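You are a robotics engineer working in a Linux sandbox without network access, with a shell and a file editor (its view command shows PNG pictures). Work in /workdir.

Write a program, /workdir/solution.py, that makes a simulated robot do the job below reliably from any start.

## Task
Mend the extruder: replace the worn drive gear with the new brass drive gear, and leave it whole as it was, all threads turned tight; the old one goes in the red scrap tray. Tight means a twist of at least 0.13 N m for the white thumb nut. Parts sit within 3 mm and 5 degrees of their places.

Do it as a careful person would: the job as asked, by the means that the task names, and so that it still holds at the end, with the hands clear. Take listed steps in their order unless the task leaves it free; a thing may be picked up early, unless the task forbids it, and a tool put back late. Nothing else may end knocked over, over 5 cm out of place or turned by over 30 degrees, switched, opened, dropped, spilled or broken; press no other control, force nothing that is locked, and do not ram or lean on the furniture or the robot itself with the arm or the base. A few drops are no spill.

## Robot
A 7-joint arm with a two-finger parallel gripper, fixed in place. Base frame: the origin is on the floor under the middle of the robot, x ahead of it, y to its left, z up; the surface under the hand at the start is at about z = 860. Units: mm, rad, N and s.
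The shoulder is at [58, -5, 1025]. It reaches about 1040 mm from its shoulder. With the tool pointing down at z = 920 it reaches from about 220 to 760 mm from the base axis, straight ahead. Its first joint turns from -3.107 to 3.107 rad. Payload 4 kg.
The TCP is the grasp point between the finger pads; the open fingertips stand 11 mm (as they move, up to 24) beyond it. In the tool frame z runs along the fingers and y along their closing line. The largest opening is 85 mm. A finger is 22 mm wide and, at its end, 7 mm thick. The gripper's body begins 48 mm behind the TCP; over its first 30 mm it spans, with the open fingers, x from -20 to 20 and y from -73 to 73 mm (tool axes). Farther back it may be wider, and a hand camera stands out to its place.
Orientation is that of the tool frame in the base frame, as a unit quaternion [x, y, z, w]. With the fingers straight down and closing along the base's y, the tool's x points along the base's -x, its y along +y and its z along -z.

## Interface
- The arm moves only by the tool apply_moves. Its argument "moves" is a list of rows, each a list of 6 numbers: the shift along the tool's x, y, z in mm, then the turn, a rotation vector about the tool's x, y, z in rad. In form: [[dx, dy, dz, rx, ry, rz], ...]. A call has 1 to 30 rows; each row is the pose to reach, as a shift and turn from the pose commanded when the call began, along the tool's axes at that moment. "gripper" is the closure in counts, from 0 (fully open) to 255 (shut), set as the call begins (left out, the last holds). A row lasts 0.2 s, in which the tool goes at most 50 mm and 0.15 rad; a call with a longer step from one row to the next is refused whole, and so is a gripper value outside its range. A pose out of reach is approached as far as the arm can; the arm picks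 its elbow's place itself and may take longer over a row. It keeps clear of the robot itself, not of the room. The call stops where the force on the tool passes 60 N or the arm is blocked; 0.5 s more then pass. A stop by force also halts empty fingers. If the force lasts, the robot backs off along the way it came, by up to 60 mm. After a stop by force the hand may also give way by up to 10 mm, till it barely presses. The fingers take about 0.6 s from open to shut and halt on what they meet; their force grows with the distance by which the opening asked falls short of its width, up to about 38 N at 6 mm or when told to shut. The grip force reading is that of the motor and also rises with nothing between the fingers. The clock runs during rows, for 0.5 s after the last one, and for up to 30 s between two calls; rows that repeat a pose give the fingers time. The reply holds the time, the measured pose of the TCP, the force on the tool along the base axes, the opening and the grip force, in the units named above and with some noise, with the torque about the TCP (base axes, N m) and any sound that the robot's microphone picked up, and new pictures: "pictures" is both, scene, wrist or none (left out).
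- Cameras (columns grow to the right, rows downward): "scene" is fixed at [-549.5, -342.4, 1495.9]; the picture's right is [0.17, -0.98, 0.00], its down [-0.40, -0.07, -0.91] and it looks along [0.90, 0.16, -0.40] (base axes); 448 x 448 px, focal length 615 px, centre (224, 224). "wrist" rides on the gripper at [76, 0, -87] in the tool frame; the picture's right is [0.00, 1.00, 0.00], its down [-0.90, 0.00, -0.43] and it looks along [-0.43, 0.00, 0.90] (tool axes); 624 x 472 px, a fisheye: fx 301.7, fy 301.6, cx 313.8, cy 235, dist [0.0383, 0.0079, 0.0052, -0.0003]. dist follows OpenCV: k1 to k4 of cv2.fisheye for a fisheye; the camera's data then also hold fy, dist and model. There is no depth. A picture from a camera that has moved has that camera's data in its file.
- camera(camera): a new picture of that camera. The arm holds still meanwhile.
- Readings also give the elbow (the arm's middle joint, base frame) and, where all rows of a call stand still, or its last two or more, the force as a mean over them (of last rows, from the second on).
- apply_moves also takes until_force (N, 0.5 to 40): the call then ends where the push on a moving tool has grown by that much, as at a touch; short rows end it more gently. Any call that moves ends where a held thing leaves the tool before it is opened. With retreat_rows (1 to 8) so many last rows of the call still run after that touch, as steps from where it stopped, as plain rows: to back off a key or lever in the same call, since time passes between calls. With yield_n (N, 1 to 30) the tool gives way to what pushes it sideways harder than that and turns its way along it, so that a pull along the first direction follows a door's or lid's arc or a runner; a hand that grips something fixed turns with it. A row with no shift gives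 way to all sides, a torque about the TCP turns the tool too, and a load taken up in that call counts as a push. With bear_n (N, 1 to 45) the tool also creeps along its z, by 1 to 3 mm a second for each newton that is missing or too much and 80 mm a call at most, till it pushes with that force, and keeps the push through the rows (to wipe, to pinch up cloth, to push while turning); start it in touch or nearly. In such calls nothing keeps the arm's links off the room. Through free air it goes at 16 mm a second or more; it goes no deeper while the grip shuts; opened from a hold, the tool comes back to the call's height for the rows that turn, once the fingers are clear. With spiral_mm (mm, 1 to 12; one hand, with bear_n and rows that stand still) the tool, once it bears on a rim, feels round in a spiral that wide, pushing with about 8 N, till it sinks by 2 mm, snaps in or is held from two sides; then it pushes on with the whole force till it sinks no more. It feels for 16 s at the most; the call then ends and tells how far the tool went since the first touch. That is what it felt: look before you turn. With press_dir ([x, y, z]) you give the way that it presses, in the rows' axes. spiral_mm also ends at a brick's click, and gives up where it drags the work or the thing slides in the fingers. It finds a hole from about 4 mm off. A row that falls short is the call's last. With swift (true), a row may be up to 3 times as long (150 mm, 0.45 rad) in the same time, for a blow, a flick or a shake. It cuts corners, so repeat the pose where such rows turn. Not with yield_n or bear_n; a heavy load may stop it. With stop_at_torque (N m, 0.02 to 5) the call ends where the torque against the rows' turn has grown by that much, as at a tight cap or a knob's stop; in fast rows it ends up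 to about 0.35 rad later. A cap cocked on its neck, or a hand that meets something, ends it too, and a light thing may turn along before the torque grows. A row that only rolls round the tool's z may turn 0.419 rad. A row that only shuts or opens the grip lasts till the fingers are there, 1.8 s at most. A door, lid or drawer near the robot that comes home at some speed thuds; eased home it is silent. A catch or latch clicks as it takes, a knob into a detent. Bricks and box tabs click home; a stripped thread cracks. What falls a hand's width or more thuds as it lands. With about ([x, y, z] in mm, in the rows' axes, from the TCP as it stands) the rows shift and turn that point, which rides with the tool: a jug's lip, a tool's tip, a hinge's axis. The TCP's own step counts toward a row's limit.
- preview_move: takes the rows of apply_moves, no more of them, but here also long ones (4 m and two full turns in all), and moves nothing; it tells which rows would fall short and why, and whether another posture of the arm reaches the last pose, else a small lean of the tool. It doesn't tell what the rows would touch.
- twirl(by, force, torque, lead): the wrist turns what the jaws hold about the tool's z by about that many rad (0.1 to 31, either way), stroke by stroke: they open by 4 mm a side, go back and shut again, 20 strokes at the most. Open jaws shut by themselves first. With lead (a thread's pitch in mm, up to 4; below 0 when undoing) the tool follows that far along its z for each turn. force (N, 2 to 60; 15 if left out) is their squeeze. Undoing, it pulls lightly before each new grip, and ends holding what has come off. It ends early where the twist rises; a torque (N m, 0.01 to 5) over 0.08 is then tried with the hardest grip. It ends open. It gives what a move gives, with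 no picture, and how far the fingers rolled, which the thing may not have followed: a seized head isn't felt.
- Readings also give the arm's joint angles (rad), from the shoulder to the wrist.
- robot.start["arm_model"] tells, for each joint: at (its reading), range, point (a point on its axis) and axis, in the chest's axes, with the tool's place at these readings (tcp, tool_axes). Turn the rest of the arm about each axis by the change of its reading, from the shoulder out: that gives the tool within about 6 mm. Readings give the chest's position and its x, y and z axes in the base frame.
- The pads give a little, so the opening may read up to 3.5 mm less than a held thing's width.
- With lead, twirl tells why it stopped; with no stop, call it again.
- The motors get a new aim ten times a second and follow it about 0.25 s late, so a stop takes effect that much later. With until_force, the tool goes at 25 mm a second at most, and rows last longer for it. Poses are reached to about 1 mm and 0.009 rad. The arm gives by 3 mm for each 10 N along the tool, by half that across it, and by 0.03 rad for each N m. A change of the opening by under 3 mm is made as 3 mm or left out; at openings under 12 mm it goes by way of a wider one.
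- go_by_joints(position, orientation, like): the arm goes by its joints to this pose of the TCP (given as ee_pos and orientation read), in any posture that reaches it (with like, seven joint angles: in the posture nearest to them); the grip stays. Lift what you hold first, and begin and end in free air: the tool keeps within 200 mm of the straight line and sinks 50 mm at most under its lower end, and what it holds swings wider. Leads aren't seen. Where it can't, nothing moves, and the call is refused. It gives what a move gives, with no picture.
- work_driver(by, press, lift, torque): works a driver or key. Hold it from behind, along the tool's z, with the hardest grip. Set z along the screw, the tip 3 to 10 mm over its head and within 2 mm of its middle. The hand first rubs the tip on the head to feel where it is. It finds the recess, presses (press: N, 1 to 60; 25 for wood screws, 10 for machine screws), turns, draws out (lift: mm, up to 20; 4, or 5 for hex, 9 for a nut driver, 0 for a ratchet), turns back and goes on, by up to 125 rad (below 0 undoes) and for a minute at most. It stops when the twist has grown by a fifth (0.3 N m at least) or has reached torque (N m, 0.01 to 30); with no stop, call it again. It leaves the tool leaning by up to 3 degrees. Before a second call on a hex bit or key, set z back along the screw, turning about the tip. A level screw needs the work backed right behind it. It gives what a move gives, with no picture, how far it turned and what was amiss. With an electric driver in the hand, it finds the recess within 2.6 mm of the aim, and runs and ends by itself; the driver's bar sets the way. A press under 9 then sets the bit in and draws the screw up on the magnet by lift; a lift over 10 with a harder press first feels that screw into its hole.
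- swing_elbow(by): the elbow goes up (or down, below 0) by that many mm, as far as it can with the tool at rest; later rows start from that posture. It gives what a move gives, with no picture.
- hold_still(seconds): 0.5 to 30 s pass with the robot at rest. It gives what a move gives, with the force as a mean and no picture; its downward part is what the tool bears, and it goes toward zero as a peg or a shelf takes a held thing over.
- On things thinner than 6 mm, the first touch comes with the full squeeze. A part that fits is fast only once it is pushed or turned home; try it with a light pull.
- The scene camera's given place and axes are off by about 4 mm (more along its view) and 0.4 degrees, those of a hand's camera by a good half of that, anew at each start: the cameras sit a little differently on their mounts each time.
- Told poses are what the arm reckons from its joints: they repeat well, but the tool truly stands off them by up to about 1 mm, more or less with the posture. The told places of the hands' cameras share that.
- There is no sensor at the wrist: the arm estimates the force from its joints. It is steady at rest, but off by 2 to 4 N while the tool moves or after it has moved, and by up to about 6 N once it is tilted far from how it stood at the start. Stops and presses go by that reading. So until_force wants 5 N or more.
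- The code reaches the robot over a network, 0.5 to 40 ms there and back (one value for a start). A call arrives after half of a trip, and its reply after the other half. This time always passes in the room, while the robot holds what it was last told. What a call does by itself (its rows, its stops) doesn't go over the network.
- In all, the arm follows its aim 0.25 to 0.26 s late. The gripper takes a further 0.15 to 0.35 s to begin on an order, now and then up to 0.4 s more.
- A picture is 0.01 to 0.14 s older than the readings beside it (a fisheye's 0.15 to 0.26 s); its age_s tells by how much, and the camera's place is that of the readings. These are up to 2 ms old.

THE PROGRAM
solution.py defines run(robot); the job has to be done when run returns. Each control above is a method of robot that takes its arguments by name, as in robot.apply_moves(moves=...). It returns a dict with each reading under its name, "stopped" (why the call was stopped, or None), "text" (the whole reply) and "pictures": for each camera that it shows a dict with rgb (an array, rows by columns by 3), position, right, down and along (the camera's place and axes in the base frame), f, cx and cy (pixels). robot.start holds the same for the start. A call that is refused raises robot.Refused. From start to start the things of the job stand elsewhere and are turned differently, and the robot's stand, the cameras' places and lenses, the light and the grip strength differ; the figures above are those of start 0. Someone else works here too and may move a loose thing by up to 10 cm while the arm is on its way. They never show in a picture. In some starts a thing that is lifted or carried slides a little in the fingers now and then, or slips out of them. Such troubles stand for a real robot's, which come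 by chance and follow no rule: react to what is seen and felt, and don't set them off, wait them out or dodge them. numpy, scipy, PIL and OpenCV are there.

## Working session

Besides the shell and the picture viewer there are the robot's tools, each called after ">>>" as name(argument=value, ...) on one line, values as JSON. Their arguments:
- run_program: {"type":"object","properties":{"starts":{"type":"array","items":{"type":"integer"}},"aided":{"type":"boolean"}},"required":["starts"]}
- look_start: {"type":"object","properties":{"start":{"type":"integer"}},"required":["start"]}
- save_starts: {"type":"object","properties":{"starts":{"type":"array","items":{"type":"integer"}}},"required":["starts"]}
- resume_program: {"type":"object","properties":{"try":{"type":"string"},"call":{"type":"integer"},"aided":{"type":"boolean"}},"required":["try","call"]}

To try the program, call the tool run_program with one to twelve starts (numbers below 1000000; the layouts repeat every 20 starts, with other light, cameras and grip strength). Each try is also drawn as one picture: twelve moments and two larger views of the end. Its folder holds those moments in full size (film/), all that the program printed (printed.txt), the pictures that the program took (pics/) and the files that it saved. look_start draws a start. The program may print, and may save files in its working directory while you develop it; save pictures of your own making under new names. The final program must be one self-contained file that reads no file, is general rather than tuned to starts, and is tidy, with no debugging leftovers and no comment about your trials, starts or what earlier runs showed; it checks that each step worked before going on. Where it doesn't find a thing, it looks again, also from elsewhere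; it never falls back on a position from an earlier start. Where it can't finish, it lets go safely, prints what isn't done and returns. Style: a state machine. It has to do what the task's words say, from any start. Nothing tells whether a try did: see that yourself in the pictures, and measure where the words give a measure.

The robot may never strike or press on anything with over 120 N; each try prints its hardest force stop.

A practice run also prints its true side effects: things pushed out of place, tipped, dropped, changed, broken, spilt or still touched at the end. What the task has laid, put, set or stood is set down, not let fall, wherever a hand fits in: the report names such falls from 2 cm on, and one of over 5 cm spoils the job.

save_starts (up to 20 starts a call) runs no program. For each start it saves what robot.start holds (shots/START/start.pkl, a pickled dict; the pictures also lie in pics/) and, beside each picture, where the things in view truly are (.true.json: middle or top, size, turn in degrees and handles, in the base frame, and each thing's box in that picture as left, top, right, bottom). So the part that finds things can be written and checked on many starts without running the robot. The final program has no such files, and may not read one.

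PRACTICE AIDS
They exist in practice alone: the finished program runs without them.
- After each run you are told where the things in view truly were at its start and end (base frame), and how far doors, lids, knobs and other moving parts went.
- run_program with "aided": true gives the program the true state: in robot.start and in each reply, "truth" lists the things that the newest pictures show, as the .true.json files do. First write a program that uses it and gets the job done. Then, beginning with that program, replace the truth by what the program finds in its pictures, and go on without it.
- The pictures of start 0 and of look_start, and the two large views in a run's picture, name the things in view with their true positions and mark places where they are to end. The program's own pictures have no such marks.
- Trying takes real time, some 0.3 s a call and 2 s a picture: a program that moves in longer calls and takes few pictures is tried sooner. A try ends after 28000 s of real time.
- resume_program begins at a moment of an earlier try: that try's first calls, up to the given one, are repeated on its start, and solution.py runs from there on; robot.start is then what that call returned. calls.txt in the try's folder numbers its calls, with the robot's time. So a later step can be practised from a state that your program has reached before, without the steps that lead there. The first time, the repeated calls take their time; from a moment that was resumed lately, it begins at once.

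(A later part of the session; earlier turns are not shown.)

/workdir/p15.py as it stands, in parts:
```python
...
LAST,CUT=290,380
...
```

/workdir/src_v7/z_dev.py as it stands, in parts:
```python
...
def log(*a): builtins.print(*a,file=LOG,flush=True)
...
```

>>> run_program(starts=[1,3,5,8,13,7,9,15,16,17,18,19], aided=true)

```text
start 1: the program ran to its end; ended at 851 s after 308 calls; force stops 0; side effects: ext cover is still touched; picture: runs/035_start1/film.png
truly, at the start (base frame, mm): extruder body middle [461.0, -266.0, 914.0], turned -145.0 degrees; brass drive gear middle [376.0, -315.0, 877.0], turned -135.0 degrees; idler bearing middle [455.0, -280.0, 931.0], turned -145.0 degrees; extruder cover middle [466.0, -273.0, 945.0], turned -145.0 degrees; white thumb nut middle [495.0, -252.0, 955.0], turned -145.0 degrees; white thumb nut middle [436.0, -293.0, 955.0], turned -145.0 degrees; worn drive gear middle [474.0, -267.0, 931.0], turned -145.0 degrees; red scrap tray top [327.0, -408.0, 873.0], turned -135.0 degrees; extruder kit board middle [478.0, -255.0, 868.0], turned -135.0 degrees; extruder leaflet middle [612.0, -399.0, 980.0], turned -135.0 degrees; potentiometer middle [835.0, -97.0, 873.0], turned -35.0 degrees
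truly, at the end (base frame, mm): extruder body middle [461.0, -267.0, 914.0], turned -144.0 degrees; brass drive gear middle [376.0, -315.0, 877.0], turned -135.0 degrees; idler bearing middle [455.0, -280.0, 931.0], turned -144.0 degrees; extruder cover middle [577.0, -227.0, 873.0], turned -135.0 degrees; white thumb nut middle [526.0, -208.0, 875.0], turned -134.0 degrees; worn drive gear middle [474.0, -267.0, 931.0], turned -144.0 degrees; extruder kit board middle [478.0, -255.0, 868.0], turned -135.0 degrees; extruder leaflet middle [612.0, -399.0, 980.0], turned -135.0 degrees; motor test stand middle [827.0, -247.0, 897.0], turned -135.0 degrees; scrap tray middle [327.0, -407.0, 881.0], turned -135.0 degrees
truly, parts that move: motor test stand flywheel turns from 0 (shut) to 360 (open) degrees: -0 at the start, -0 to -0 on the way, -0 at the end; cell tester test button slides from 0 (shut) to 2 (open) mm: -0 at the start, -0 to -0 on the way, -0 at the end
LIFT_OFF, cover: it slipped out of the fingers
PICK_UP, cover: it slipped out of the fingers
PICK_UP, cover: it slipped out of the fingers
PICK_UP, cover: it slipped out of the fingers

start 3: the program ran to its end; ended at 942 s after 349 calls; force stops 0; side effects: ext cover is still touched; picture: runs/035_start3/film.png
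truly, at the start (base frame, mm): extruder body middle [506.0, -239.0, 914.0], turned -125.0 degrees; brass drive gear middle [366.0, -324.0, 877.0], turned -137.0 degrees; extruder cover middle [512.0, -243.0, 945.0], turned -125.0 degrees; white thumb nut middle [533.0, -214.0, 955.0], turned -125.0 degrees; white thumb nut middle [491.0, -272.0, 955.0], turned -125.0 degrees; red scrap tray top [314.0, -414.0, 873.0], turned -137.0 degrees; extruder kit board middle [470.0, -266.0, 868.0], turned -137.0 degrees; scrap tray middle [314.0, -414.0, 881.0], turned -137.0 degrees
truly, at the end (base frame, mm): extruder body middle [506.0, -239.0, 914.0], turned -125.0 degrees; brass drive gear middle [366.0, -324.0, 877.0], turned -136.0 degrees; idler bearing middle [505.0, -254.0, 931.0], turned -125.0 degrees; extruder cover middle [451.0, -342.0, 873.0], turned 44.0 degrees; white thumb nut middle [550.0, -161.0, 875.0], turned -136.0 degrees; worn drive gear middle [518.0, -235.0, 931.0], turned -125.0 degrees; red scrap tray top [314.0, -414.0, 873.0], turned -136.0 degrees; extruder kit board middle [470.0, -266.0, 868.0], turned -136.0 degrees; scrap tray middle [314.0, -414.0, 881.0], turned -136.0 degrees; extruder leaflet middle [620.0, -408.0, 980.0], turned -135.0 degrees; amplifier board middle [453.0, -580.0, 865.0], turned -135.0 degrees; relay board middle [392.0, -640.0, 865.0], turned -135.0 degrees; iron lead middle [564.0, -649.0, 867.0]; motor test stand flywheel middle [819.0, -239.0, 920.0], turned to -0.0 degrees (shut 0.0, open 360.0); motor test stand middle [827.0, -247.0, 897.0], turned -135.0 degrees; potentiometer middle [747.0, -40.0, 873.0], turned -13.0 degrees
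truly, parts that move: motor test stand flywheel turns from 0 (shut) to 360 (open) degrees: -0 at the start, -0 to -0 on the way, -0 at the end; cell tester test button slides from 0 (shut) to 2 (open) mm: -0 at the start, -0 to -0 on the way, -0 at the end; bench supply power button slides from 0 (shut) to 2 (open) mm: -0 at the start, -0 to -0 on the way, -0 at the end; cell tester spring contact slides from 0 (shut) to 4 (open) mm: -0 at the start, -0 to -0 on the way, -0 at the end; soldering station power button slides from 0 (shut) to 2 (open) mm: -0 at the start, -0 to -0 on the way, -0 at the end; fume extractor fan turns from 0 (shut) to 360 (open) degrees: -0 at the start, -0 to -0 on the way, -0 at the end
LIFT_OFF, cover: it slipped out of the fingers
PICK_UP, cover: it slipped out of the fingers
PICK_UP, cover: it slipped out of the fingers
PICK_UP, cover: it slipped out of the fingers

start 5: the program ran to its end; ended at 902 s after 303 calls; force stops 0; side effects: ext cover is still touched; picture: runs/035_start5/film.png
truly, at the start (base frame, mm): extruder body middle [650.0, -132.0, 914.0], turned -170.0 degrees; brass drive gear middle [502.0, -249.0, 877.0], turned -136.0 degrees; idler bearing middle [639.0, -142.0, 931.0], turned -170.0 degrees; extruder cover middle [652.0, -140.0, 945.0], turned -170.0 degrees; white thumb nut middle [687.0, -133.0, 955.0], turned -170.0 degrees; white thumb nut middle [616.0, -146.0, 955.0], turned -170.0 degrees; worn drive gear middle [662.0, -138.0, 931.0], turned -170.0 degrees; red scrap tray top [452.0, -341.0, 873.0], turned -136.0 degrees; scrap tray middle [452.0, -341.0, 881.0], turned -136.0 degrees
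truly, at the end (base frame, mm): extruder body middle [651.0, -132.0, 914.0], turned -170.0 degrees; brass drive gear middle [502.0, -249.0, 877.0], turned -136.0 degrees; idler bearing middle [640.0, -142.0, 931.0], turned -170.0 degrees; extruder cover middle [557.0, -286.0, 873.0], turned -136.0 degrees; white thumb nut middle [678.0, -47.0, 875.0], turned -136.0 degrees; white thumb nut middle [558.0, -166.0, 875.0], turned -110.0 degrees; worn drive gear middle [662.0, -138.0, 931.0], turned -170.0 degrees; red scrap tray top [452.0, -341.0, 873.0], turned -136.0 degrees; extruder kit board middle [606.0, -190.0, 868.0], turned -136.0 degrees; scrap tray middle [452.0, -341.0, 881.0], turned -136.0 degrees; extruder leaflet middle [761.0, -337.0, 980.0], turned -135.0 degrees; relay board middle [534.0, -569.0, 865.0], turned -135.0 degrees; iron lead middle [706.0, -578.0, 867.0]; terminal block middle [460.0, -622.0, 867.0], turned 25.0 degrees; pasted board middle [425.0, -707.0, 865.0], turned -140.0 degrees
truly, parts that move: motor test stand flywheel turns from 0 (shut) to 360 (open) degrees: -0 at the start, -0 to -0 on the way, -0 at the end; fume extractor fan turns from 0 (shut) to 360 (open) degrees: -0 at the start, -0 to -0 on the way, -0 at the end; soldering station heat dial turns from 0 (shut) to 140 (open) degrees: 0 at the start, 0 to 0 on the way, 0 at the end; soldering station power button slides from 0 (shut) to 2 (open) mm: -0 at the start, -0 to -0 on the way, -0 at the end
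LIFT_OFF, cover: it slipped out of the fingers
LAY_FLAT, cover: it slipped out of the fingers
PICK_UP, cover: it slipped out of the fingers

start 8: the program ran to its end; ended at 804 s after 278 calls; force stops 0; side effects: ext cover is still touched; picture: runs/035_start8/film.png
truly, at the start (base frame, mm): extruder body middle [572.0, -124.0, 914.0], turned -133.0 degrees; brass drive gear middle [429.0, -191.0, 877.0], turned -136.0 degrees; extruder cover middle [578.0, -129.0, 945.0], turned -133.0 degrees; white thumb nut middle [603.0, -103.0, 955.0], turned -133.0 degrees; white thumb nut middle [553.0, -155.0, 955.0], turned -133.0 degrees; worn drive gear middle [585.0, -122.0, 931.0], turned -133.0 degrees; red scrap tray top [378.0, -282.0, 873.0], turned -136.0 degrees; scrap tray middle [378.0, -282.0, 881.0], turned -136.0 degrees; terminal block middle [389.0, -551.0, 867.0], turned 25.0 degrees; relay board middle [463.0, -498.0, 865.0], turned -135.0 degrees
truly, at the end (base frame, mm): extruder body middle [572.0, -124.0, 914.0], turned -133.0 degrees; brass drive gear middle [429.0, -191.0, 877.0], turned -136.0 degrees; idler bearing middle [570.0, -138.0, 931.0], turned -133.0 degrees; extruder cover middle [591.0, -42.0, 873.0], turned -175.0 degrees; white thumb nut middle [638.0, -75.0, 875.0], turned -134.0 degrees; white thumb nut middle [485.0, -156.0, 875.0], turned -137.0 degrees; worn drive gear middle [585.0, -122.0, 931.0], turned -133.0 degrees; red scrap tray top [378.0, -282.0, 873.0], turned -136.0 degrees; extruder kit board middle [533.0, -133.0, 868.0], turned -136.0 degrees; extruder leaflet middle [691.0, -266.0, 980.0], turned -135.0 degrees; motor test stand flywheel middle [890.0, -97.0, 920.0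], turned to -0.0 degrees (shut 0.0, open 360.0); motor test stand middle [898.0, -106.0, 897.0], turned -135.0 degrees; scrap tray middle [378.0, -282.0, 881.0], turned -136.0 degrees; cross screwdriver middle [926.0, 205.0, 875.0], turned -20.0 degrees; amplifier board middle [523.0, -438.0, 865.0], turned -135.0 degrees; cell tester middle [1039.0, 64.0, 877.0], turned -135.0 degrees
truly, parts that move: motor test stand flywheel turns from 0 (shut) to 360 (open) degrees: -0 at the start, -0 to -0 on the way, -0 at the end; cell tester test button slides from 0 (shut) to 2 (open) mm: -0 at the start, -0 to -0 on the way, -0 at the end; bench supply power button slides from 0 (shut) to 2 (open) mm: -0 at the start, -0 to -0 on the way, -0 at the end
LIFT_OFF, cover: it slipped out of the fingers
LAY_FLAT, cover: the fingers didn't close on it
PICK_UP, cover: the fingers met something on the way down
LAY_FLAT, cover: the fingers didn't close on it
LAY_FLAT, cover: the fingers didn't close on it
LAY_FLAT, cover: the fingers didn't close on it

start 13: the program ran to its end; ended at 904 s after 342 calls; force stops 0; side effects: ext cover is still touched; picture: runs/035_start13/film.png
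truly, at the start (base frame, mm): extruder body middle [654.0, -188.0, 914.0], turned -138.0 degrees; brass drive gear middle [469.0, -292.0, 877.0], turned -137.0 degrees; idler bearing middle [650.0, -202.0, 931.0], turned -138.0 degrees; extruder cover middle [659.0, -194.0, 945.0], turned -138.0 degrees; white thumb nut middle [686.0, -169.0, 955.0], turned -138.0 degrees; white thumb nut middle [633.0, -218.0, 955.0], turned -138.0 degrees; worn drive gear middle [667.0, -187.0, 931.0], turned -138.0 degrees; red scrap tray top [416.0, -382.0, 873.0], turned -137.0 degrees
truly, at the end (base frame, mm): extruder body middle [654.0, -188.0, 914.0], turned -138.0 degrees; brass drive gear middle [469.0, -292.0, 877.0], turned -137.0 degrees; idler bearing middle [650.0, -202.0, 931.0], turned -138.0 degrees; extruder cover middle [510.0, -212.0, 873.0], turned 43.0 degrees; white thumb nut middle [568.0, -223.0, 875.0], turned -151.0 degrees; white thumb nut middle [598.0, -284.0, 875.0], turned -141.0 degrees; worn drive gear middle [667.0, -187.0, 931.0], turned -138.0 degrees; red scrap tray top [417.0, -382.0, 873.0], turned -137.0 degrees; extruder kit board middle [574.0, -236.0, 868.0], turned -137.0 degrees; scrap tray middle [417.0, -382.0, 881.0], turned -137.0 degrees; extruder leaflet middle [691.0, -408.0, 980.0], turned -135.0 degrees
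truly, parts that move: motor test stand flywheel turns from 0 (shut) to 360 (open) degrees: -0 at the start, -0 to -0 on the way, -0 at the end; cell tester test button slides from 0 (shut) to 2 (open) mm: -0 at the start, -0 to -0 on the way, -0 at the end
PARK, first thumb nut: it slipped out of the fingers
LIFT_OFF, cover: it slipped out of the fingers
PICK_UP, cover: it slipped out of the fingers
PICK_UP, cover: the fingers met something on the way down
PICK_UP, cover: it slipped out of the fingers

start 7: the program ran to its end; ended at 924 s after 329 calls; force stops 0; side effects: none; picture: runs/035_start7/film.png
truly, at the start (base frame, mm): extruder body middle [517.0, -284.0, 914.0], turned -167.0 degrees; brass drive gear middle [341.0, -411.0, 877.0], turned -136.0 degrees; idler bearing middle [506.0, -295.0, 931.0], turned -167.0 degrees; extruder cover middle [518.0, -292.0, 945.0], turned -167.0 degrees; white thumb nut middle [553.0, -284.0, 955.0], turned -167.0 degrees; white thumb nut middle [483.0, -300.0, 955.0], turned -167.0 degrees; worn drive gear middle [528.0, -290.0, 931.0], turned -167.0 degrees
truly, at the end (base frame, mm): extruder body middle [517.0, -285.0, 914.0], turned -167.0 degrees; brass drive gear middle [341.0, -411.0, 877.0], turned -136.0 degrees; idler bearing middle [506.0, -295.0, 931.0], turned -169.0 degrees; extruder cover middle [560.0, -382.0, 870.0], turned -140.0 degrees; white thumb nut middle [597.0, -215.0, 875.0], turned -139.0 degrees; white thumb nut middle [412.0, -305.0, 875.0], turned -136.0 degrees; worn drive gear middle [528.0, -290.0, 931.0], turned -167.0 degrees; extruder leaflet middle [620.0, -478.0, 980.0], turned -135.0 degrees; extruder kit board middle [445.0, -353.0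, 868.0], turned -136.0 degrees; scrap tray middle [289.0, -501.0, 881.0], turned -136.0 degrees; relay board middle [393.0, -710.0, 865.0], turned -135.0 degrees; terminal block middle [319.0, -764.0, 867.0], turned 25.0 degrees
truly, parts that move: motor test stand flywheel turns from 0 (shut) to 360 (open) degrees: -0 at the start, -0 to -0 on the way, -0 at the end; cell tester test button slides from 0 (shut) to 2 (open) mm: -0 at the start, -0 to -0 on the way, -0 at the end; soldering station power button slides from 0 (shut) to 2 (open) mm: -0 at the start, -0 to -0 on the way, -0 at the end; bench supply volts dial turns from 0 (shut) to 180 (open) degrees: 0 at the start, 0 to 0 on the way, 0 at the end; soldering station heat dial turns from 0 (shut) to 140 (open) degrees: 0 at the start, 0 to 0 on the way, 0 at the end; bench supply power button slides from 0 (shut) to 2 (open) mm: -0 at the start, -0 to -0 on the way, -0 at the end
LIFT_OFF, cover: it slipped out of the fingers
PICK_UP, cover: it slipped out of the fingers
LAY_FLAT, cover: the fingers didn't close on it
LAY_FLAT, cover: the fingers didn't close on it
LAY_FLAT, cover: the fingers didn't close on it
LAY_FLAT, cover: the fingers didn't close on it

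start 9: the program ran to its end; ended at 861 s after 299 calls; force stops 0; side effects: ext cover is still touched; picture: runs/035_start9/film.png
truly, at the start (base frame, mm): extruder body middle [460.0, -144.0, 914.0], turned -146.0 degrees; brass drive gear middle [286.0, -275.0, 877.0], turned -134.0 degrees; idler bearing middle [454.0, -157.0, 931.0], turned -146.0 degrees; extruder cover middle [465.0, -150.0, 945.0], turned -146.0 degrees; white thumb nut middle [494.0, -130.0, 955.0], turned -146.0 degrees; white thumb nut middle [435.0, -171.0, 955.0], turned -146.0 degrees; worn drive gear middle [473.0, -145.0, 931.0], turned -146.0 degrees; red scrap tray top [237.0, -368.0, 873.0], turned -134.0 degrees; scrap tray middle [237.0, -368.0, 881.0], turned -134.0 degrees; amplifier board middle [347.0, -544.0, 865.0], turned -135.0 degrees; extruder kit board middle [388.0, -214.0, 868.0], turned -134.0 degrees; extruder leaflet middle [514.0, -372.0, 980.0], turned -135.0 degrees; relay board middle [287.0, -604.0, 865.0], turned -135.0 degrees; terminal block middle [212.0, -658.0, 867.0], turned 25.0 degrees; iron lead middle [458.0, -613.0, 867.0]; solder reel middle [308.0, -732.0, 874.0], turned -45.0 degrees
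truly, at the end (base frame, mm): extruder body middle [460.0, -144.0, 914.0], turned -146.0 degrees; brass drive gear middle [286.0, -275.0, 877.0], turned -134.0 degrees; idler bearing middle [454.0, -157.0, 931.0], turned -146.0 degrees; extruder cover middle [373.0, -303.0, 873.0], turned 45.0 degrees; white thumb nut middle [373.0, -182.0, 875.0], turned -137.0 degrees; white thumb nut middle [420.0, -238.0, 875.0], turned -136.0 degrees; worn drive gear middle [473.0, -145.0, 931.0], turned -146.0 degrees; red scrap tray top [237.0, -368.0, 873.0], turned -134.0 degrees; extruder kit board middle [388.0, -214.0, 868.0], turned -134.0 degrees; scrap tray middle [237.0, -368.0, 881.0], turned -134.0 degrees; extruder leaflet middle [514.0, -372.0, 980.0], turned -135.0 degrees; relay board middle [287.0, -604.0, 865.0], turned -135.0 degrees; motor test stand flywheel middle [713.0, -203.0, 920.0], turned to -0.0 degrees (shut 0.0, open 360.0); motor test stand middle [721.0, -212.0, 897.0], turned -135.0 degrees; terminal block middle [212.0, -658.0, 867.0], turned 25.0 degrees; potentiometer middle [662.0, -8.0, 873.0], turned -33.0 degrees
truly, parts that move: motor test stand flywheel turns from 0 (shut) to 360 (open) degrees: -0 at the start, -0 to -0 on the way, -0 at the end; cell tester test button slides from 0 (shut) to 2 (open) mm: -0 at the start, -0 to -0 on the way, -0 at the end; fume extractor fan turns from 0 (shut) to 360 (open) degrees: -0 at the start, -0 to -0 on the way, -0 at the end
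LIFT_OFF, cover: it slipped out of the fingers
PICK_UP, cover: the fingers met something on the way down
PICK_UP, cover: it slipped out of the fingers

start 15: the program ran to its end; ended at 1019 s after 388 calls; force stops 0; side effects: none; picture: runs/035_start15/film.png
truly, at the start (base frame, mm): extruder body middle [556.0, -140.0, 914.0], turned -143.0 degrees; brass drive gear middle [400.0, -287.0, 877.0], turned -136.0 degrees; idler bearing middle [551.0, -154.0, 931.0], turned -143.0 degrees; extruder cover middle [561.0, -146.0, 945.0], turned -143.0 degrees; white thumb nut middle [589.0, -124.0, 955.0], turned -143.0 degrees; white thumb nut middle [532.0, -168.0, 955.0], turned -143.0 degrees; worn drive gear middle [569.0, -140.0, 931.0], turned -143.0 degrees; red scrap tray top [349.0, -378.0, 873.0], turned -136.0 degrees; extruder kit board middle [504.0, -229.0, 868.0], turned -136.0 degrees; extruder leaflet middle [655.0, -372.0, 980.0], turned -135.0 degrees; potentiometer middle [809.0, -87.0, 873.0], turned -45.0 degrees; scrap tray middle [349.0, -378.0, 881.0], turned -136.0 degrees
truly, at the end (base frame, mm): extruder body middle [555.0, -140.0, 914.0], turned -143.0 degrees; brass drive gear middle [400.0, -287.0, 877.0], turned -136.0 degrees; idler bearing middle [550.0, -153.0, 931.0], turned -141.0 degrees; extruder cover middle [432.0, -213.0, 873.0], turned -136.0 degrees; white thumb nut middle [623.0, -69.0, 875.0], turned -139.0 degrees; white thumb nut middle [492.0, -218.0, 875.0], turned -155.0 degrees; worn drive gear middle [568.0, -140.0, 931.0], turned -143.0 degrees; red scrap tray top [349.0, -378.0, 873.0], turned -136.0 degrees; extruder kit board middle [504.0, -229.0, 868.0], turned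 -136.0 degrees; scrap tray middle [349.0, -378.0, 881.0], turned -136.0 degrees; extruder leaflet middle [655.0, -372.0, 980.0], turned -135.0 degrees; amplifier board middle [488.0, -544.0, 865.0], turned -135.0 degrees; relay board middle [428.0, -604.0, 865.0], turned -135.0 degrees
truly, parts that move: motor test stand flywheel turns from 0 (shut) to 360 (open) degrees: -0 at the start, -0 to -0 on the way, -0 at the end; cell tester test button slides from 0 (shut) to 2 (open) mm: -0 at the start, -0 to -0 on the way, -0 at the end; soldering station heat dial turns from 0 (shut) to 140 (open) degrees: 0 at the start, 0 to 0 on the way, 0 at the end
LIFT_OFF, cover: it slipped out of the fingers
PICK_UP, cover: the fingers met something on the way down
PICK_UP, cover: it slipped out of the fingers
PICK_UP, cover: it slipped out of the fingers
LAY_FLAT, cover: it slipped out of the fingers

start 16: the program ran to its end; ended at 1168 s after 383 calls; force stops 0; side effects: none; picture: runs/035_start16/film.png
truly, at the start (base frame, mm): extruder body middle [560.0, -171.0, 914.0], turned -160.0 degrees; brass drive gear middle [410.0, -294.0, 877.0], turned -133.0 degrees; idler bearing middle [551.0, -182.0, 931.0], turned -160.0 degrees; extruder cover middle [563.0, -178.0, 945.0], turned -160.0 degrees; white thumb nut middle [597.0, -166.0, 955.0], turned -160.0 degrees; white thumb nut middle [529.0, -190.0, 955.0], turned -160.0 degrees; worn drive gear middle [573.0, -175.0, 931.0], turned -160.0 degrees; red scrap tray top [365.0, -388.0, 873.0], turned -133.0 degrees; extruder kit board middle [510.0, -229.0, 868.0], turned -133.0 degrees
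truly, at the end (base frame, mm): extruder body middle [561.0, -172.0, 914.0], turned -161.0 degrees; brass drive gear middle [410.0, -294.0, 877.0], turned -133.0 degrees; idler bearing middle [552.0, -183.0, 931.0], turned -160.0 degrees; extruder cover middle [567.0, -325.0, 874.0], turned -135.0 degrees; white thumb nut middle [510.0, -261.0, 875.0], turned -147.0 degrees; white thumb nut middle [582.0, -78.0, 875.0], turned -134.0 degrees; worn drive gear middle [573.0, -175.0, 931.0], turned -161.0 degrees; red scrap tray top [365.0, -388.0, 873.0], turned -133.0 degrees; extruder leaflet middle [656.0, -372.0, 980.0], turned -135.0 degrees; extruder kit board middle [510.0, -229.0, 868.0], turned -133.0 degrees; scrap tray middle [365.0, -388.0, 881.0], turned -133.0 degrees; relay board middle [428.0, -604.0, 865.0], turned -135.0 degrees; terminal block middle [354.0, -657.0, 867.0], turned 25.0 degrees
truly, parts that move: motor test stand flywheel turns from 0 (shut) to 360 (open) degrees: -0 at the start, -0 to -0 on the way, -0 at the end; cell tester test button slides from 0 (shut) to 2 (open) mm: -0 at the start, -0 to -0 on the way, -0 at the end; bench supply volts dial turns from 0 (shut) to 180 (open) degrees: 0 at the start, 0 to 0 on the way, 0 at the end; soldering station power button slides from 0 (shut) to 2 (open) mm: -0 at the start, -0 to -0 on the way, -0 at the end
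LIFT_OFF, cover: it slipped out of the fingers
PICK_UP, first thumb nut: the fingers didn't close on it
PICK_UP, first thumb nut: the fingers didn't close on it
PICK_UP, cover: it slipped out of the fingers
LAY_FLAT, cover: the fingers didn't close on it
LAY_FLAT, cover: the fingers didn't close on it
LAY_FLAT, cover: the fingers didn't close on it

start 17: the program ran to its end; ended at 884 s after 318 calls; force stops 0; side effects: ext cover on the floor; picture: runs/035_start17/film.png
truly, at the start (base frame, mm): extruder body middle [515.0, -170.0, 914.0], turned -132.0 degrees; brass drive gear middle [396.0, -238.0, 877.0], turned -135.0 degrees; idler bearing middle [513.0, -185.0, 931.0], turned -132.0 degrees; extruder cover middle [521.0, -175.0, 945.0], turned -132.0 degrees; white thumb nut middle [545.0, -149.0, 955.0], turned -132.0 degrees; white thumb nut middle [497.0, -202.0, 955.0], turned -132.0 degrees; worn drive gear middle [528.0, -168.0, 931.0], turned -132.0 degrees; red scrap tray top [347.0, -330.0, 873.0], turned -135.0 degrees; extruder kit board middle [499.0, -178.0, 868.0], turned -135.0 degrees
truly, at the end (base frame, mm): extruder body middle [516.0, -170.0, 914.0], turned -131.0 degrees; brass drive gear middle [396.0, -238.0, 877.0], turned -135.0 degrees; idler bearing middle [513.0, -185.0, 931.0], turned -131.0 degrees; extruder cover middle [316.0, 177.0, 4.0], turned 154.0 degrees; white thumb nut middle [580.0, -114.0, 875.0], turned -135.0 degrees; worn drive gear middle [528.0, -168.0, 931.0], turned -131.0 degrees; red scrap tray top [347.0, -330.0, 873.0], turned -135.0 degrees; extruder kit board middle [499.0, -178.0, 868.0], turned -135.0 degrees; extruder leaflet middle [655.0, -301.0, 980.0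], turned -135.0 degrees; scrap tray middle [347.0, -330.0, 881.0], turned -135.0 degrees; motor test stand middle [863.0, -141.0, 897.0], turned -135.0 degrees
truly, parts that move: motor test stand flywheel turns from 0 (shut) to 360 (open) degrees: -0 at the start, -0 to -0 on the way, -0 at the end; cell tester test button slides from 0 (shut) to 2 (open) mm: -0 at the start, -0 to -0 on the way, -0 at the end; soldering station power button slides from 0 (shut) to 2 (open) mm: -0 at the start, -0 to -0 on the way, -0 at the end; bench supply power button slides from 0 (shut) to 2 (open) mm: -0 at the start, -0 to -0 on the way, -0 at the end
LIFT_OFF, cover: it slipped out of the fingers
PICK_UP, cover: the fingers met something on the way down
PICK_UP, cover: it slipped out of the fingers
PICK_UP, cover: it slipped out of the fingers
LAY_FLAT, cover: it slipped out of the fingers
SEARCH, cover: it isn't to be seen

start 18: the program ran to its end; ended at 1021 s after 393 calls; force stops 0; side effects: none; picture: runs/035_start18/film.png
truly, at the start (base frame, mm): extruder body middle [516.0, -110.0, 914.0], turned -136.0 degrees; brass drive gear middle [369.0, -257.0, 877.0], turned -135.0 degrees; idler bearing middle [512.0, -124.0, 931.0], turned -136.0 degrees; extruder cover middle [521.0, -116.0, 945.0], turned -136.0 degrees; white thumb nut middle [547.0, -91.0, 955.0], turned -136.0 degrees; white thumb nut middle [495.0, -141.0, 955.0], turned -136.0 degrees; worn drive gear middle [529.0, -109.0, 931.0], turned -136.0 degrees; red scrap tray top [320.0, -350.0, 873.0], turned -135.0 degrees; extruder kit board middle [471.0, -196.0, 868.0], turned -135.0 degrees; scrap tray middle [320.0, -350.0, 881.0], turned -135.0 degrees
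truly, at the end (base frame, mm): extruder body middle [515.0, -110.0, 914.0], turned -136.0 degrees; brass drive gear middle [368.0, -257.0, 877.0], turned -134.0 degrees; idler bearing middle [512.0, -124.0, 931.0], turned -136.0 degrees; extruder cover middle [591.0, -203.0, 873.0], turned -153.0 degrees; white thumb nut middle [431.0, -148.0, 875.0], turned -134.0 degrees; white thumb nut middle [590.0, -36.0, 875.0], turned -121.0 degrees; worn drive gear middle [528.0, -109.0, 931.0], turned -136.0 degrees; extruder kit board middle [470.0, -196.0, 868.0], turned -134.0 degrees; extruder leaflet middle [585.0, -372.0, 980.0], turned -135.0 degrees; motor test stand middle [792.0, -212.0, 897.0], turned -135.0 degrees; potentiometer middle [770.0, -28.0, 873.0], turned -36.0 degrees; cell tester test button middle [885.0, -27.0, 882.0], slid to -0.0 (shut 0.0, open 2.0); cross screwdriver middle [820.0, 99.0, 875.0], turned -20.0 degrees; scrap tray middle [320.0, -350.0, 881.0], turned -134.0 degrees; cell tester middle [933.0, -42.0, 877.0], turned -135.0 degrees
truly, parts that move: motor test stand flywheel turns from 0 (shut) to 360 (open) degrees: -0 at the start, -0 to -0 on the way, -0 at the end; cell tester test button slides from 0 (shut) to 2 (open) mm: -0 at the start, -0 to -0 on the way, -0 at the end; cell tester spring contact slides from 0 (shut) to 4 (open) mm: -0 at the start, -0 to -0 on the way, -0 at the end; bench supply power button slides from 0 (shut) to 2 (open) mm: -0 at the start, -0 to -0 on the way, -0 at the end
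LIFT_OFF, cover: it slipped out of the fingers
PICK_UP, cover: it slipped out of the fingers
PICK_UP, cover: it slipped out of the fingers

start 19: the program ran to its end; ended at 940 s after 338 calls; force stops 0; side effects: ext cover is still touched; picture: runs/035_start19/film.png
truly, at the start (base frame, mm): extruder body middle [584.0, -66.0, 914.0], turned -146.0 degrees; brass drive gear middle [422.0, -206.0, 877.0], turned -136.0 degrees; idler bearing middle [578.0, -80.0, 931.0], turned -146.0 degrees; extruder cover middle [588.0, -73.0, 945.0], turned -146.0 degrees; white thumb nut middle [618.0, -53.0, 955.0], turned -146.0 degrees; white thumb nut middle [559.0, -93.0, 955.0], turned -146.0 degrees; worn drive gear middle [597.0, -67.0, 931.0], turned -146.0 degrees; red scrap tray top [371.0, -296.0, 873.0], turned -136.0 degrees
truly, at the end (base frame, mm): extruder body middle [585.0, -66.0, 914.0], turned -146.0 degrees; brass drive gear middle [422.0, -205.0, 877.0], turned -136.0 degrees; idler bearing middle [578.0, -80.0, 931.0], turned -138.0 degrees; extruder cover middle [473.0, -154.0, 873.0], turned 133.0 degrees; white thumb nut middle [495.0, -101.0, 875.0], turned -138.0 degrees; white thumb nut middle [537.0, -170.0, 875.0], turned -124.0 degrees; worn drive gear middle [597.0, -67.0, 931.0], turned -146.0 degrees; red scrap tray top [371.0, -296.0, 873.0], turned -136.0 degrees; extruder kit board middle [526.0, -148.0, 868.0], turned -136.0 degrees; scrap tray middle [371.0, -296.0, 881.0], turned -136.0 degrees; extruder leaflet middle [655.0, -302.0, 980.0], turned -135.0 degrees
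truly, parts that move: motor test stand flywheel turns from 0 (shut) to 360 (open) degrees: -0 at the start, -0 to -0 on the way, -0 at the end; cell tester test button slides from 0 (shut) to 2 (open) mm: -0 at the start, -0 to -0 on the way, -0 at the end
LIFT_OFF, cover: it slipped out of the fingers
PICK_UP, cover: it slipped out of the fingers
PICK_UP, cover: it slipped out of the fingers
PICK_UP, cover: it slipped out of the fingers
```

```bash
cd /workdir && cat > ev2.sh <<'EOF'
#!/bin/bash
for d in "$@"; do echo "=== $d"; sed -n '/INJECT/,$p' $d/log.txt | grep -E "^STATE LAY|INJECT|RECOVERED|PRINT|SLANT|CUT" | grep -v "PRINT \(PICK_UP\|LIFT_OFF\), cover: it slipped" | sed -e 's/ grasp.*//' -e 's/array//g' -e 's/  */ /g' -e 's/SLANT.*->/ S/' -e 's/[][(),]//g' -e 's/^INJECT.*/INJECT/' | cut -c1-90 | tr '\n' '|' | sed 's/INJECT/\nINJECT/g'; echo; done
EOF
chmod +x ev2.sh; ./ev2.sh runs/035_start{1,3,5,8,13,7,9,15,16,17,18,19}
```

```text
=== runs/035_start1

INJECT|  S  526.67 -152.93 872.45 57.75 -0.03 1.52|RECOVERED|
INJECT|  S  456.77 -179.07 872.57 62.31 -0.36 2.5 |RECOVERED|
INJECT|  S  471.44 -156.51 873.88 103.71 0.31 7.28|RECOVERED|
INJECT|  S  473.64 -211.12 899.75 27.54 37.16 -2.98|STATE LAY_FLAT cover t 768.1 call 263|  S  577.04 -227.6  872.72 44.69 1.12 1.76|RECOVERED|
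=== runs/035_start3

INJECT|  S  566.69 -108.79 872.85 122.67 1.88 2.92|RECOVERED|
INJECT|  S None|  S  425.66 -251.24 879.63  14.26 -10.02 4.22|STATE LAY_FLAT cover t 678.8 call 191|  S  445.38 -346.77 872.17 44.43 -0.02 2.68|RECOVERED|  S  448.61 -353.36 872.54 164.23 -0.74 2.09|RECOVERED|
INJECT|  S  456.01 -250.82 907.28 149.51 49.56 2.1 |STATE LAY_FLAT cover t 867.1 call 308|  S  450.63 -341.61 872.  44.23 -0.03 -0.18|RECOVERED|
=== runs/035_start5

INJECT|  S  645.16 -208.41 879.9  28.31 0.09 33.63|STATE LAY_FLAT cover t 599.1 call 128|PRINT LAY_FLAT cover: it slipped out of the fingers|  S  644.94 -207.85 886.29  28.04 -0.97 -89.65|STATE LAY_FLAT cover t 666.4 call 163|  S  574.8  -286.8  871.61 44.03 -0.81 -4.3 |RECOVERED|
INJECT|  S  636.38 -211.66 879.68 23.81 6.73 11.16|STATE LAY_FLAT cover t 797.7 call 239|  S  557.84 -285.79 871.79 44.18 -0.03 -5.5 |RECOVERED|
=== runs/035_start8

INJECT|  S 592.45 -46.62 880.75  12.14 -0.09 -27.13|STATE LAY_FLAT cover t 581.4 call 129|PRINT LAY_FLAT cover: the fingers didn't close on it|  S 590.05 -35.84 874.02 14.62 -0.02 -0.15|PRINT PICK_UP cover: the fingers met something on the way down|  S 590.05 -35.76 873.85 14.55 -0.67 -3.16|STATE LAY_FLAT cover t 688.9 call 200|PRINT LAY_FLAT cover: the fingers didn't close on it|  S 590.94 -38.4  874.05 11.62 -0.07 0.44|STATE LAY_FLAT cover t 741.4 call 236|PRINT LAY_FLAT cover: the fingers didn't close on it|  S 591.68 -40.25 873.88  9.81 -1.  -0.64|STATE LAY_FLAT cover t 790.8 call 270|PRINT LAY_FLAT cover: the fingers didn't close on it|CUT|
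=== runs/035_start13

INJECT|  S  517.68 -201.62 873.03 71.3  -0.23 1.96|  S  517.69 -201.41 873.18 71.35 0.19 -1.35|RECOVERED|
INJECT|  S  573.03 -128.57 873.41 60.05 -0.49 0.3 |PRINT PICK_UP cover: the fingers met something on the way down|  S  573.2  -128.39 873.63 59.94 -0.15 -3.59|STATE LAY_FLAT cover t 723.5 call 232|  S  499.8  -219.38 872.88 40.54 -1.  -1.78|RECOVERED|
INJECT|  S  529.86 -121.07 868.24  3.18 -9.36 -0.62|STATE LAY_FLAT cover t 832.8 call 304|  S  510.23 -211.47 873.02 42.69 -0.23 -2.18|RECOVERED|
=== runs/035_start7

INJECT|  S  468.5  -364.83 880.87 144.54 -4.51 25.18|STATE LAY_FLAT cover t 595.0 call 124|  S  420.2  -424.75 871.09 42.75 -0.65 -1.3 |RECOVERED|
INJECT|  S  559.14 -382.63 867.98 38.62 1.62 20.95|STATE LAY_FLAT cover t 758.3 call 226|PRINT LAY_FLAT cover: the fingers didn't close on it|  S  559.11 -382.66 868.11 38.72 1.91 20.62|STATE LAY_FLAT cover t 812.0 call 259|PRINT LAY_FLAT cover: the fingers didn't close on it|  S  558.99 -382.64 867.8  38.81 0.95 21.77|STATE LAY_FLAT cover t 862.8 call 290|PRINT LAY_FLAT cover: the fingers didn't close on it|  S  558.9  -382.89 867.6  38.78 1.13 21.55|STATE LAY_FLAT cover t 910.7 call 322|PRINT LAY_FLAT cover: the fingers didn't close on it|CUT|
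=== runs/035_start9

INJECT|  S  491.01 -223.8  872.6  42.81 -1.37 -3.46|  S  491.04 -223.8  872.23 42.87 -1.05 -1.59|PRINT PICK_UP cover: the fingers met something on the way down|  S  491.13 -223.9  872.23 42.82 -1.06 -0.86|STATE LAY_FLAT cover t 672.5 call 185|  S  347.85 -278.37 872.28 45.27 -0.21 3.65|RECOVERED|
INJECT|  S  342.55 -259.67 886.46  44.3  -0.61 -89.94|STATE LAY_FLAT cover t 786.9 call 260|  S  373.38 -302.26 872.26 45.09 -0.2  1.81|RECOVERED|
=== runs/035_start15

INJECT|  S  579.45 -228.04 871.76 38.81 1.01 0.81|PRINT PICK_UP cover: the fingers met something on the way down|  S  579.37 -227.89 871.36 38.93 0.47 1.08|STATE LAY_FLAT cover t 643.4 call 169|  S  496.51 -310.19 870.77 44.11 -0.72 1.59|RECOVERED|
INJECT|  S  572.95 -254.19 871.6  9.75 0.36 6.09|RECOVERED|
INJECT|  S  531.67 -218.04 880.78 129.71 -1.98 -32.26|STATE LAY_FLAT cover t 844.1 call 287|PRINT LAY_FLAT cover: it slipped out of the fingers|  S  532.16 -219.43 880.24 133.18 0.79 -36.47|STATE LAY_FLAT cover t 900.1 call 323|  S  492.75 -291.21 871.91  43.11 -2.63 -16.52|STATE LAY_FLAT cover t 954.1 call 356|  S  432.87 -213.44 871.42 43.78 -0.51 -0.09|CUT|
=== runs/035_start16

INJECT|  S  545.54 -260.71 879.68 157.79 -10.54 2.86|STATE LAY_FLAT cover t 729.2 call 148|  S  471.34 -309.25 871.45 47.23 -0.21 0.08|PRINT PICK_UP first thumb nut: the fingers didn't close on it|  S  471.28 -309.32 871.6  47.16 -0.43 1.66|PRINT PICK_UP first thumb nut: the fingers didn't close on it|  S  471.41 -309.33 871.29 47.23 -0.19 1.13|RECOVERED|
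INJECT|  S  565.76 -325.35 873.24  45.02 -0.63 -38.65|STATE LAY_FLAT cover t 1043.1 call 310|PRINT LAY_FLAT cover: the fingers didn't close on it|  S  565.85 -325.38 873.69  44.95 0.39 -38.72|STATE LAY_FLAT cover t 1097.5 call 344|PRINT LAY_FLAT cover: the fingers didn't close on it|  S  565.89 -325.41 873.55  44.88 -0.07 -38.15|STATE LAY_FLAT cover t 1152.7 call 376|PRINT LAY_FLAT cover: the fingers didn't close on it|CUT|
=== runs/035_start17

INJECT|  S 512.57 -93.53 872.52 34.37 -0.02 -0.38|PRINT PICK_UP cover: the fingers met something on the way down|  S 512.7  -93.57 872.79 34.35 0.38 -0.32|STATE LAY_FLAT cover t 636.2 call 168|  S 627.08 -11.13 872.86 44.6  -0.33 -1.52|RECOVERED|
INJECT|  S 528.93 -77.08 872.42 39.26 0.05 -3.82|RECOVERED|
INJECT|  S 481.05 -60.63 871.83  57.87 3.86 -20.29|STATE LAY_FLAT cover t 798.7 call 277|PRINT LAY_FLAT cover: it slipped out of the fingers|PRINT SEARCH cover: it isn't to be seen|CUT|
=== runs/035_start18

INJECT|  S  532.74 -197.83 880.54 28.13 9.89 -0.05|STATE LAY_FLAT cover t 605.9 call 126|  S  439.29 -260.82 872.28 46.12 -0.1  2.41|RECOVERED|
INJECT|  S  550.24 -217.47 873.69 161.78 -0.18 -6.81|RECOVERED|
INJECT|  S  591.45 -202.58 872.63 26.88 0.47 4.01|  S  591.64 -202.51 871.93 26.98 0.85 4.01|  S  591.59 -202.51 872.51 26.98 0.91 3.57|  S  591.54 -202.77 873.01 26.92 0.07 6.31|  S  591.43 -202.64 872.45 26.9  0.53 3.14|  S  591.46 -202.57 873.25 26.92 0.02 6.95|CUT|
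=== runs/035_start19

INJECT|  S  584.37 -207.59 871.8  27.45 -0.44 2.02|RECOVERED|
INJECT|  S  576.17 -124.09 907.84  68.35 -43.95 44.54|STATE LAY_FLAT cover t 667.1 call 175|  S  491.91 -202.41 871.1  43.02 -0.1  -1.05|RECOVERED|
INJECT|  S  608.92 -181.56 871.48 57.16 0.04 1.96|RECOVERED|
INJECT|  S  565.28 -182.06 879.13 45.33 -0.67 24.39|STATE LAY_FLAT cover t 866.8 call 293|  S  471.74 -153.65 871.68 133.34 1.12 -3.25|RECOVERED|
```

```bash
cd /workdir && sed -n '/^STATE LAY_FLAT.*call 200/,/STATE RECOVER/p' runs/035_start8/log.txt | cut -c1-200; sed -n '/^STATE LAY_FLAT.*call 236/,/STATE RECOVER/p' runs/035_start8/log.txt | cut -c1-200; sed -n '/^STATE LAY_FLAT.*call 277/,/STATE RECOVER/p' runs/035_start17/log.txt | cut -c1-200; sed -n '/^STATE LAY_FLAT.*call 128/,/STATE RECOVER/p' runs/035_start5/log.txt | cut -c1-200; ls runs/035_start8/pics | tail -8
```

```text
STATE LAY_FLAT cover t 688.9 call 200 grasp [  0.3   0.  -15.2   0.4] pose [590.1 -35.8 879.2  14.6] body [ 577.9 -129.6  923.   226.4]
#201 mv {gripper:119,n:8,end:[274.65,41.52,30.97,-0.0,-0.0,0.51]} | t 691.8 p [631.5, -25.7, 1031.0] ypr [-165.6   -0.3    0.5] F [-1.1, -2.8, -0.5] Tz 0.0 w 45.6 0.1 q37 -0.124 0.248 
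#202 mv {n:4,end:[-0.09,-1.69,107.65,0.01,0.01,-0.0]} | t 693.1 p [631.1, -24.7, 923.0] ypr [-165.4    0.1   -0.2] F [0.2, -3.1, 2.6] Tz -0.05 w 45.6 0.1 q37 -0.124 0.243 
#203 mv {n:1,end:[-0.31,0.23,-0.21,-0.0,-0.0,0.0]} | t 693.9 p [630.9, -25.7, 924.3] ypr [-165.4    0.1   -0.2] F [0.4, -2.0, 0.7] Tz -0.06 w 45.6 0.1 q37 -0.124 0.246 
#204 mv {n:1,end:[-0.04,-0.32,0.57,-0.0,-0.0,0.0]} | t 694.6 p [629.7, -24.9, 923.5] ypr [-165.4    0.1   -0.2] F [-0.5, -1.1, 1.0] Tz -0.11 w 45.6 0.0 q37 -0.126 0.244 
#205 mv {n:1,end:[0.54,0.33,0.09,-0.0,-0.0,0.0]} | t 695.4 p [631.1, -25.6, 922.6] ypr [-165.4    0.1    0.2] F [-1.1, -2.5, -0.4] Tz -0.05 w 45.6 0.0 q37 -0.12 0.239 
#206 mv {until_force:6.0,n:19,end:[-0.05,-0.14,33.85,0.0,0.0,0.0]} | t 699.6 p [630.9, -24.6, 897.6] ypr [-165.4    0.2    0.4] F [-0.3, -3.4, 2.5] Tz 0.18 w 45.6 0.0 q37 -0.117 0.234 stopped in row 1
#207 mv {until_force:6.0,n:5,end:[-0.03,-0.06,8.85,0.0,0.0,0.0]} | t 701.1 p [631.2, -24.3, 897.5] ypr [-165.4    0.2    0.4] F [-0.8, -1.6, 1.3] Tz 0.14 w 45.6 0.0 q37 -0.117 0.232 stopped in row 4: 
#208 mv {n:1,end:[0.01,0.01,-2.0,0.0,0.0,0.0]} | t 701.8 p [630.7, -25.7, 898.7] ypr [-165.4    0.2    0.3] F [0.4, -3.4, 0.9] Tz 0.15 w 45.6 0.0 q37 -0.117 0.236 
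#209 mv {gripper:255,n:1,end:[0.0,0.0,0.0,0.0,0.0,0.0]} | t 703.3 p [630.9, -25.2, 900.6] ypr [-165.4    0.2    0.3] F [-0.01, -1.06, 3.51] Tz 0.06 w 0.0 31.7 q37 -0.119 0.237 
PRINT LAY_FLAT, cover: the fingers didn't close on it
STATE RECOVER cover t 703.3 call 209 grasp [  0.3   0.  -15.2   0.4] pose [590.1 -35.8 879.2  14.6] body [ 577.9 -129.6  923.   226.4]
STATE LAY_FLAT cover t 741.4 call 236 grasp [  0.3   0.  -15.2   0.4] pose [590.9 -38.4 878.2  11.6] body [ 577.9 -129.6  923.   226.4]
#237 mv {gripper:120,n:8,end:[263.21,-51.5,29.38,0.01,-0.0,0.56]} | t 744.1 p [621.3, -33.0, 1031.9] ypr [-168.5   -0.4   -0.2] F [-0.9, -1.7, 0.4] Tz -0.04 w 44.8 0.0 q37 -0.049 0.244 
#238 mv {n:4,end:[0.01,-0.52,108.51,-0.0,0.01,-0.0]} | t 745.4 p [621.0, -32.1, 923.4] ypr [-168.4    0.3    0.1] F [-1.7, -3.2, 0.4] Tz 0.15 w 44.8 0.0 q37 -0.049 0.239 
#239 mv {n:1,end:[-0.43,0.07,-0.0,0.0,-0.0,-0.0]} | t 746.1 p [619.8, -32.5, 923.5] ypr [-168.4    0.3    0.1] F [-0.3, -3.1, 1.8] Tz 0.18 w 44.8 0.0 q37 -0.049 0.239 
#240 mv {n:1,end:[0.33,-0.02,0.06,0.0,-0.0,-0.0]} | t 746.9 p [620.3, -32.4, 923.8] ypr [-168.4   -0.2   -0. ] F [-1.0, -1.1, 0.9] Tz 0.17 w 44.8 0.1 q37 -0.049 0.237 
#241 mv {until_force:6.0,n:20,end:[0.14,0.01,34.44,0.0,0.0,0.0]} | t 750.8 p [620.1, -31.2, 899.0] ypr [-168.3   -0.2    0.1] F [-0.8, 0.1, 5.3] Tz 0.08 w 44.8 0.0 q37 -0.047 0.234 stopped in row 17: 
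#242 mv {until_force:6.0,n:6,end:[0.04,-0.02,9.64,0.0,0.0,0.0]} | t 752.3 p [620.3, -32.0, 898.5] ypr [-168.6   -0.     0.2] F [-0.5, -1.5, 2.3] Tz 0.07 w 44.8 0.1 q37 -0.045 0.23 stopped in row 5: th
#243 mv {n:1,end:[-0.0,0.01,-2.0,0.0,0.0,0.0]} | t 753.0 p [620.2, -32.3, 899.7] ypr [-168.6   -0.     0.1] F [-0.1, -2.4, 1.4] Tz 0.06 w 44.8 0.1 q37 -0.047 0.234 
#244 mv {gripper:255,n:1,end:[0.0,0.0,0.0,0.0,0.0,0.0]} | t 754.9 p [620.3, -32.8, 900.7] ypr [-168.5    0.1   -0.2] F [-0.37, -2.84, 2.14] Tz -0.03 w 0.0 31.3 q37 -0.049 0.239 
PRINT LAY_FLAT, cover: the fingers didn't close on it
STATE RECOVER cover t 754.9 call 244 grasp [  0.3   0.  -15.2   0.4] pose [590.9 -38.4 878.2  11.6] body [ 577.9 -129.6  923.   226.4]
STATE LAY_FLAT cover t 798.7 call 277 grasp [ -0.1   0.2 -16.   -0.1] pose [481.  -60.6 884.   57.9] body [ 521.1 -175.9  923.   228.4]
#278 mv {gripper:118,n:7,end:[210.07,-65.98,-31.23,-0.0,0.0,-0.23]} | t 801.5 p [481.2, -60.8, 1032.4] ypr [-122.3   -0.3    0.2] F [-1.9, 0.3, -1.5] Tz -0.02 w 45.7 0.1 q37 -1.021 0.759 
#279 mv {n:4,end:[0.62,-0.74,120.38,0.0,0.0,-0.0]} | t 802.8 p [481.1, -59.5, 912.0] ypr [-121.8    0.3    0. ] F [-0.4, 1.0, 1.1] Tz 0.07 w 45.7 0.1 q37 -0.927 0.644 
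#280 mv {n:1,end:[-0.59,0.33,-0.01,0.0,-0.0,0.0]} | t 803.5 p [480.7, -60.8, 912.3] ypr [-122.3    0.3    0. ] F [-0.7, 2.8, -0.6] Tz 0.03 w 45.7 0.1 q37 -0.927 0.639 
#281 mv {until_force:6.0,n:18,end:[-0.14,-0.01,30.79,0.0,0.0,0.0]} | t 807.2 p [481.4, -60.9, 890.5] ypr [-122.3    0.2    0.1] F [-2.3, 0.1, 1.4] Tz -0.02 w 45.7 0.0 q37 -0.892 0.613 stopped in row 1
#282 mv {until_force:6.0,n:5,end:[-0.03,-0.02,8.99,0.0,0.0,0.0]} | t 808.5 p [481.3, -60.9, 890.5] ypr [-122.3    0.2    0.1] F [-2.7, 2.5, 1.9] Tz 0.1 w 45.7 0.0 q37 -0.89 0.614 stopped in row 3: the
#283 mv {n:1,end:[0.01,0.0,-2.0,0.0,0.0,0.0]} | t 809.2 p [481.3, -61.2, 891.8] ypr [-122.4    0.4    0.1] F [-1.8, 2.3, -1.0] Tz -0.03 w 45.7 0.1 q37 -0.894 0.618 
#284 mv {gripper:255,n:1,end:[0.0,0.0,0.0,0.0,0.0,0.0]} | t 811.1 p [481.2, -60.2, 899.5] ypr [-122.1    0.3   -0.5] F [-3.04, 1.36, 9.92] Tz -0.1 w 17.3 41.9 q37 -0.904 0.637 
#285 mv {until_force:8.0,n:30,end:[0.27,-0.48,-55.0,0.0,0.0,0.0]} | t 817.6 p [481.2, -60.7, 947.0] ypr [-122.2    0.     0. ] F [-1.5, 0.3, -2.9] Tz -0.03 w 8.6 42.7 q37 -0.944 0.691 
PRINT LAY_FLAT, cover: it slipped out of the fingers
STATE RECOVER cover t 817.6 call 285 grasp [  0.4   0.1 -15.5 180. ] pose None body [ 521.1 -175.9  923.   228.4]
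STATE LAY_FLAT cover t 599.1 call 128 grasp [  0.2   0.  -15.8  -0.1] pose [ 645.2 -208.4  892.7   28.3] body [ 652.2 -139.2  923.   189.6]
#129 mv {gripper:124,n:5,end:[131.58,65.23,-30.1,0.0,0.0,0.29]} | t 601.1 p [624.6, -219.6, 1032.1] ypr [-151.7   -0.3    0.2] F [-3.0, 0.1, -0.1] Tz 0.04 w 43.5 0.1 q37 -0.086 0.836 
#130 mv {n:4,end:[-0.07,-0.41,107.1,0.0,0.0,0.0]} | t 602.4 p [624.1, -219.6, 925.5] ypr [-151.6    0.3   -0.1] F [-1.0, 0.4, 0.8] Tz 0.04 w 43.5 0.0 q37 -0.093 0.834 
#131 mv {until_force:6.0,n:22,end:[-0.17,0.04,38.71,0.0,0.0,0.0]} | t 606.8 p [624.0, -219.7, 896.8] ypr [-151.6    0.3   -0.2] F [-0.7, -0.4, 1.5] Tz -0.06 w 43.5 0.4 q37 -0.091 0.833 stopped in row 
#132 mv {until_force:6.0,n:6,end:[-0.05,0.03,10.01,0.0,0.0,0.0]} | t 608.1 p [624.0, -220.0, 896.8] ypr [-151.6    0.3   -0.2] F [-1.5, -0.4, 2.1] Tz -0.04 w 43.5 0.1 q37 -0.091 0.833 stopped in row 4
#133 mv {n:1,end:[0.01,-0.01,-2.0,0.0,0.0,0.0]} | t 608.8 p [624.2, -220.2, 899.2] ypr [-151.6    0.4   -0.1] F [-0.4, -0.2, -0.3] Tz -0.11 w 43.5 0.1 q37 -0.091 0.833 
#134 mv {gripper:255,n:1,end:[0.0,0.0,0.0,0.0,0.0,0.0]} | t 610.6 p [626.8, -222.5, 910.1] ypr [-151.8    0.7    1.3] F [-0.62, -1.54, 9.05] Tz -0.16 w 15.6 31.8 q37 -0.086 0.824 
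#135 mv {until_force:8.0,n:30,end:[0.72,1.2,-54.98,0.0,0.0,0.0]} | t 612.6 p [625.3, -219.9, 912.8] ypr [-151.8    0.4   -0. ] F [-0.3, -0.4, 0.4] Tz 0.04 w 8.0 31.9 q37 -0.091 0.831 stopped in row 7:
PRINT LAY_FLAT, cover: it slipped out of the fingers
STATE RECOVER cover t 612.6 call 135 grasp [ -22.8   -3.7  -17.4 -179.9] pose None body [ 652.2 -139.2  923.   189.6]
285_wrist.json
285_wrist.png
288_wrist.json
288_wrist.png
290_wrist.json
290_wrist.png
293_wrist.json
293_wrist.png
```

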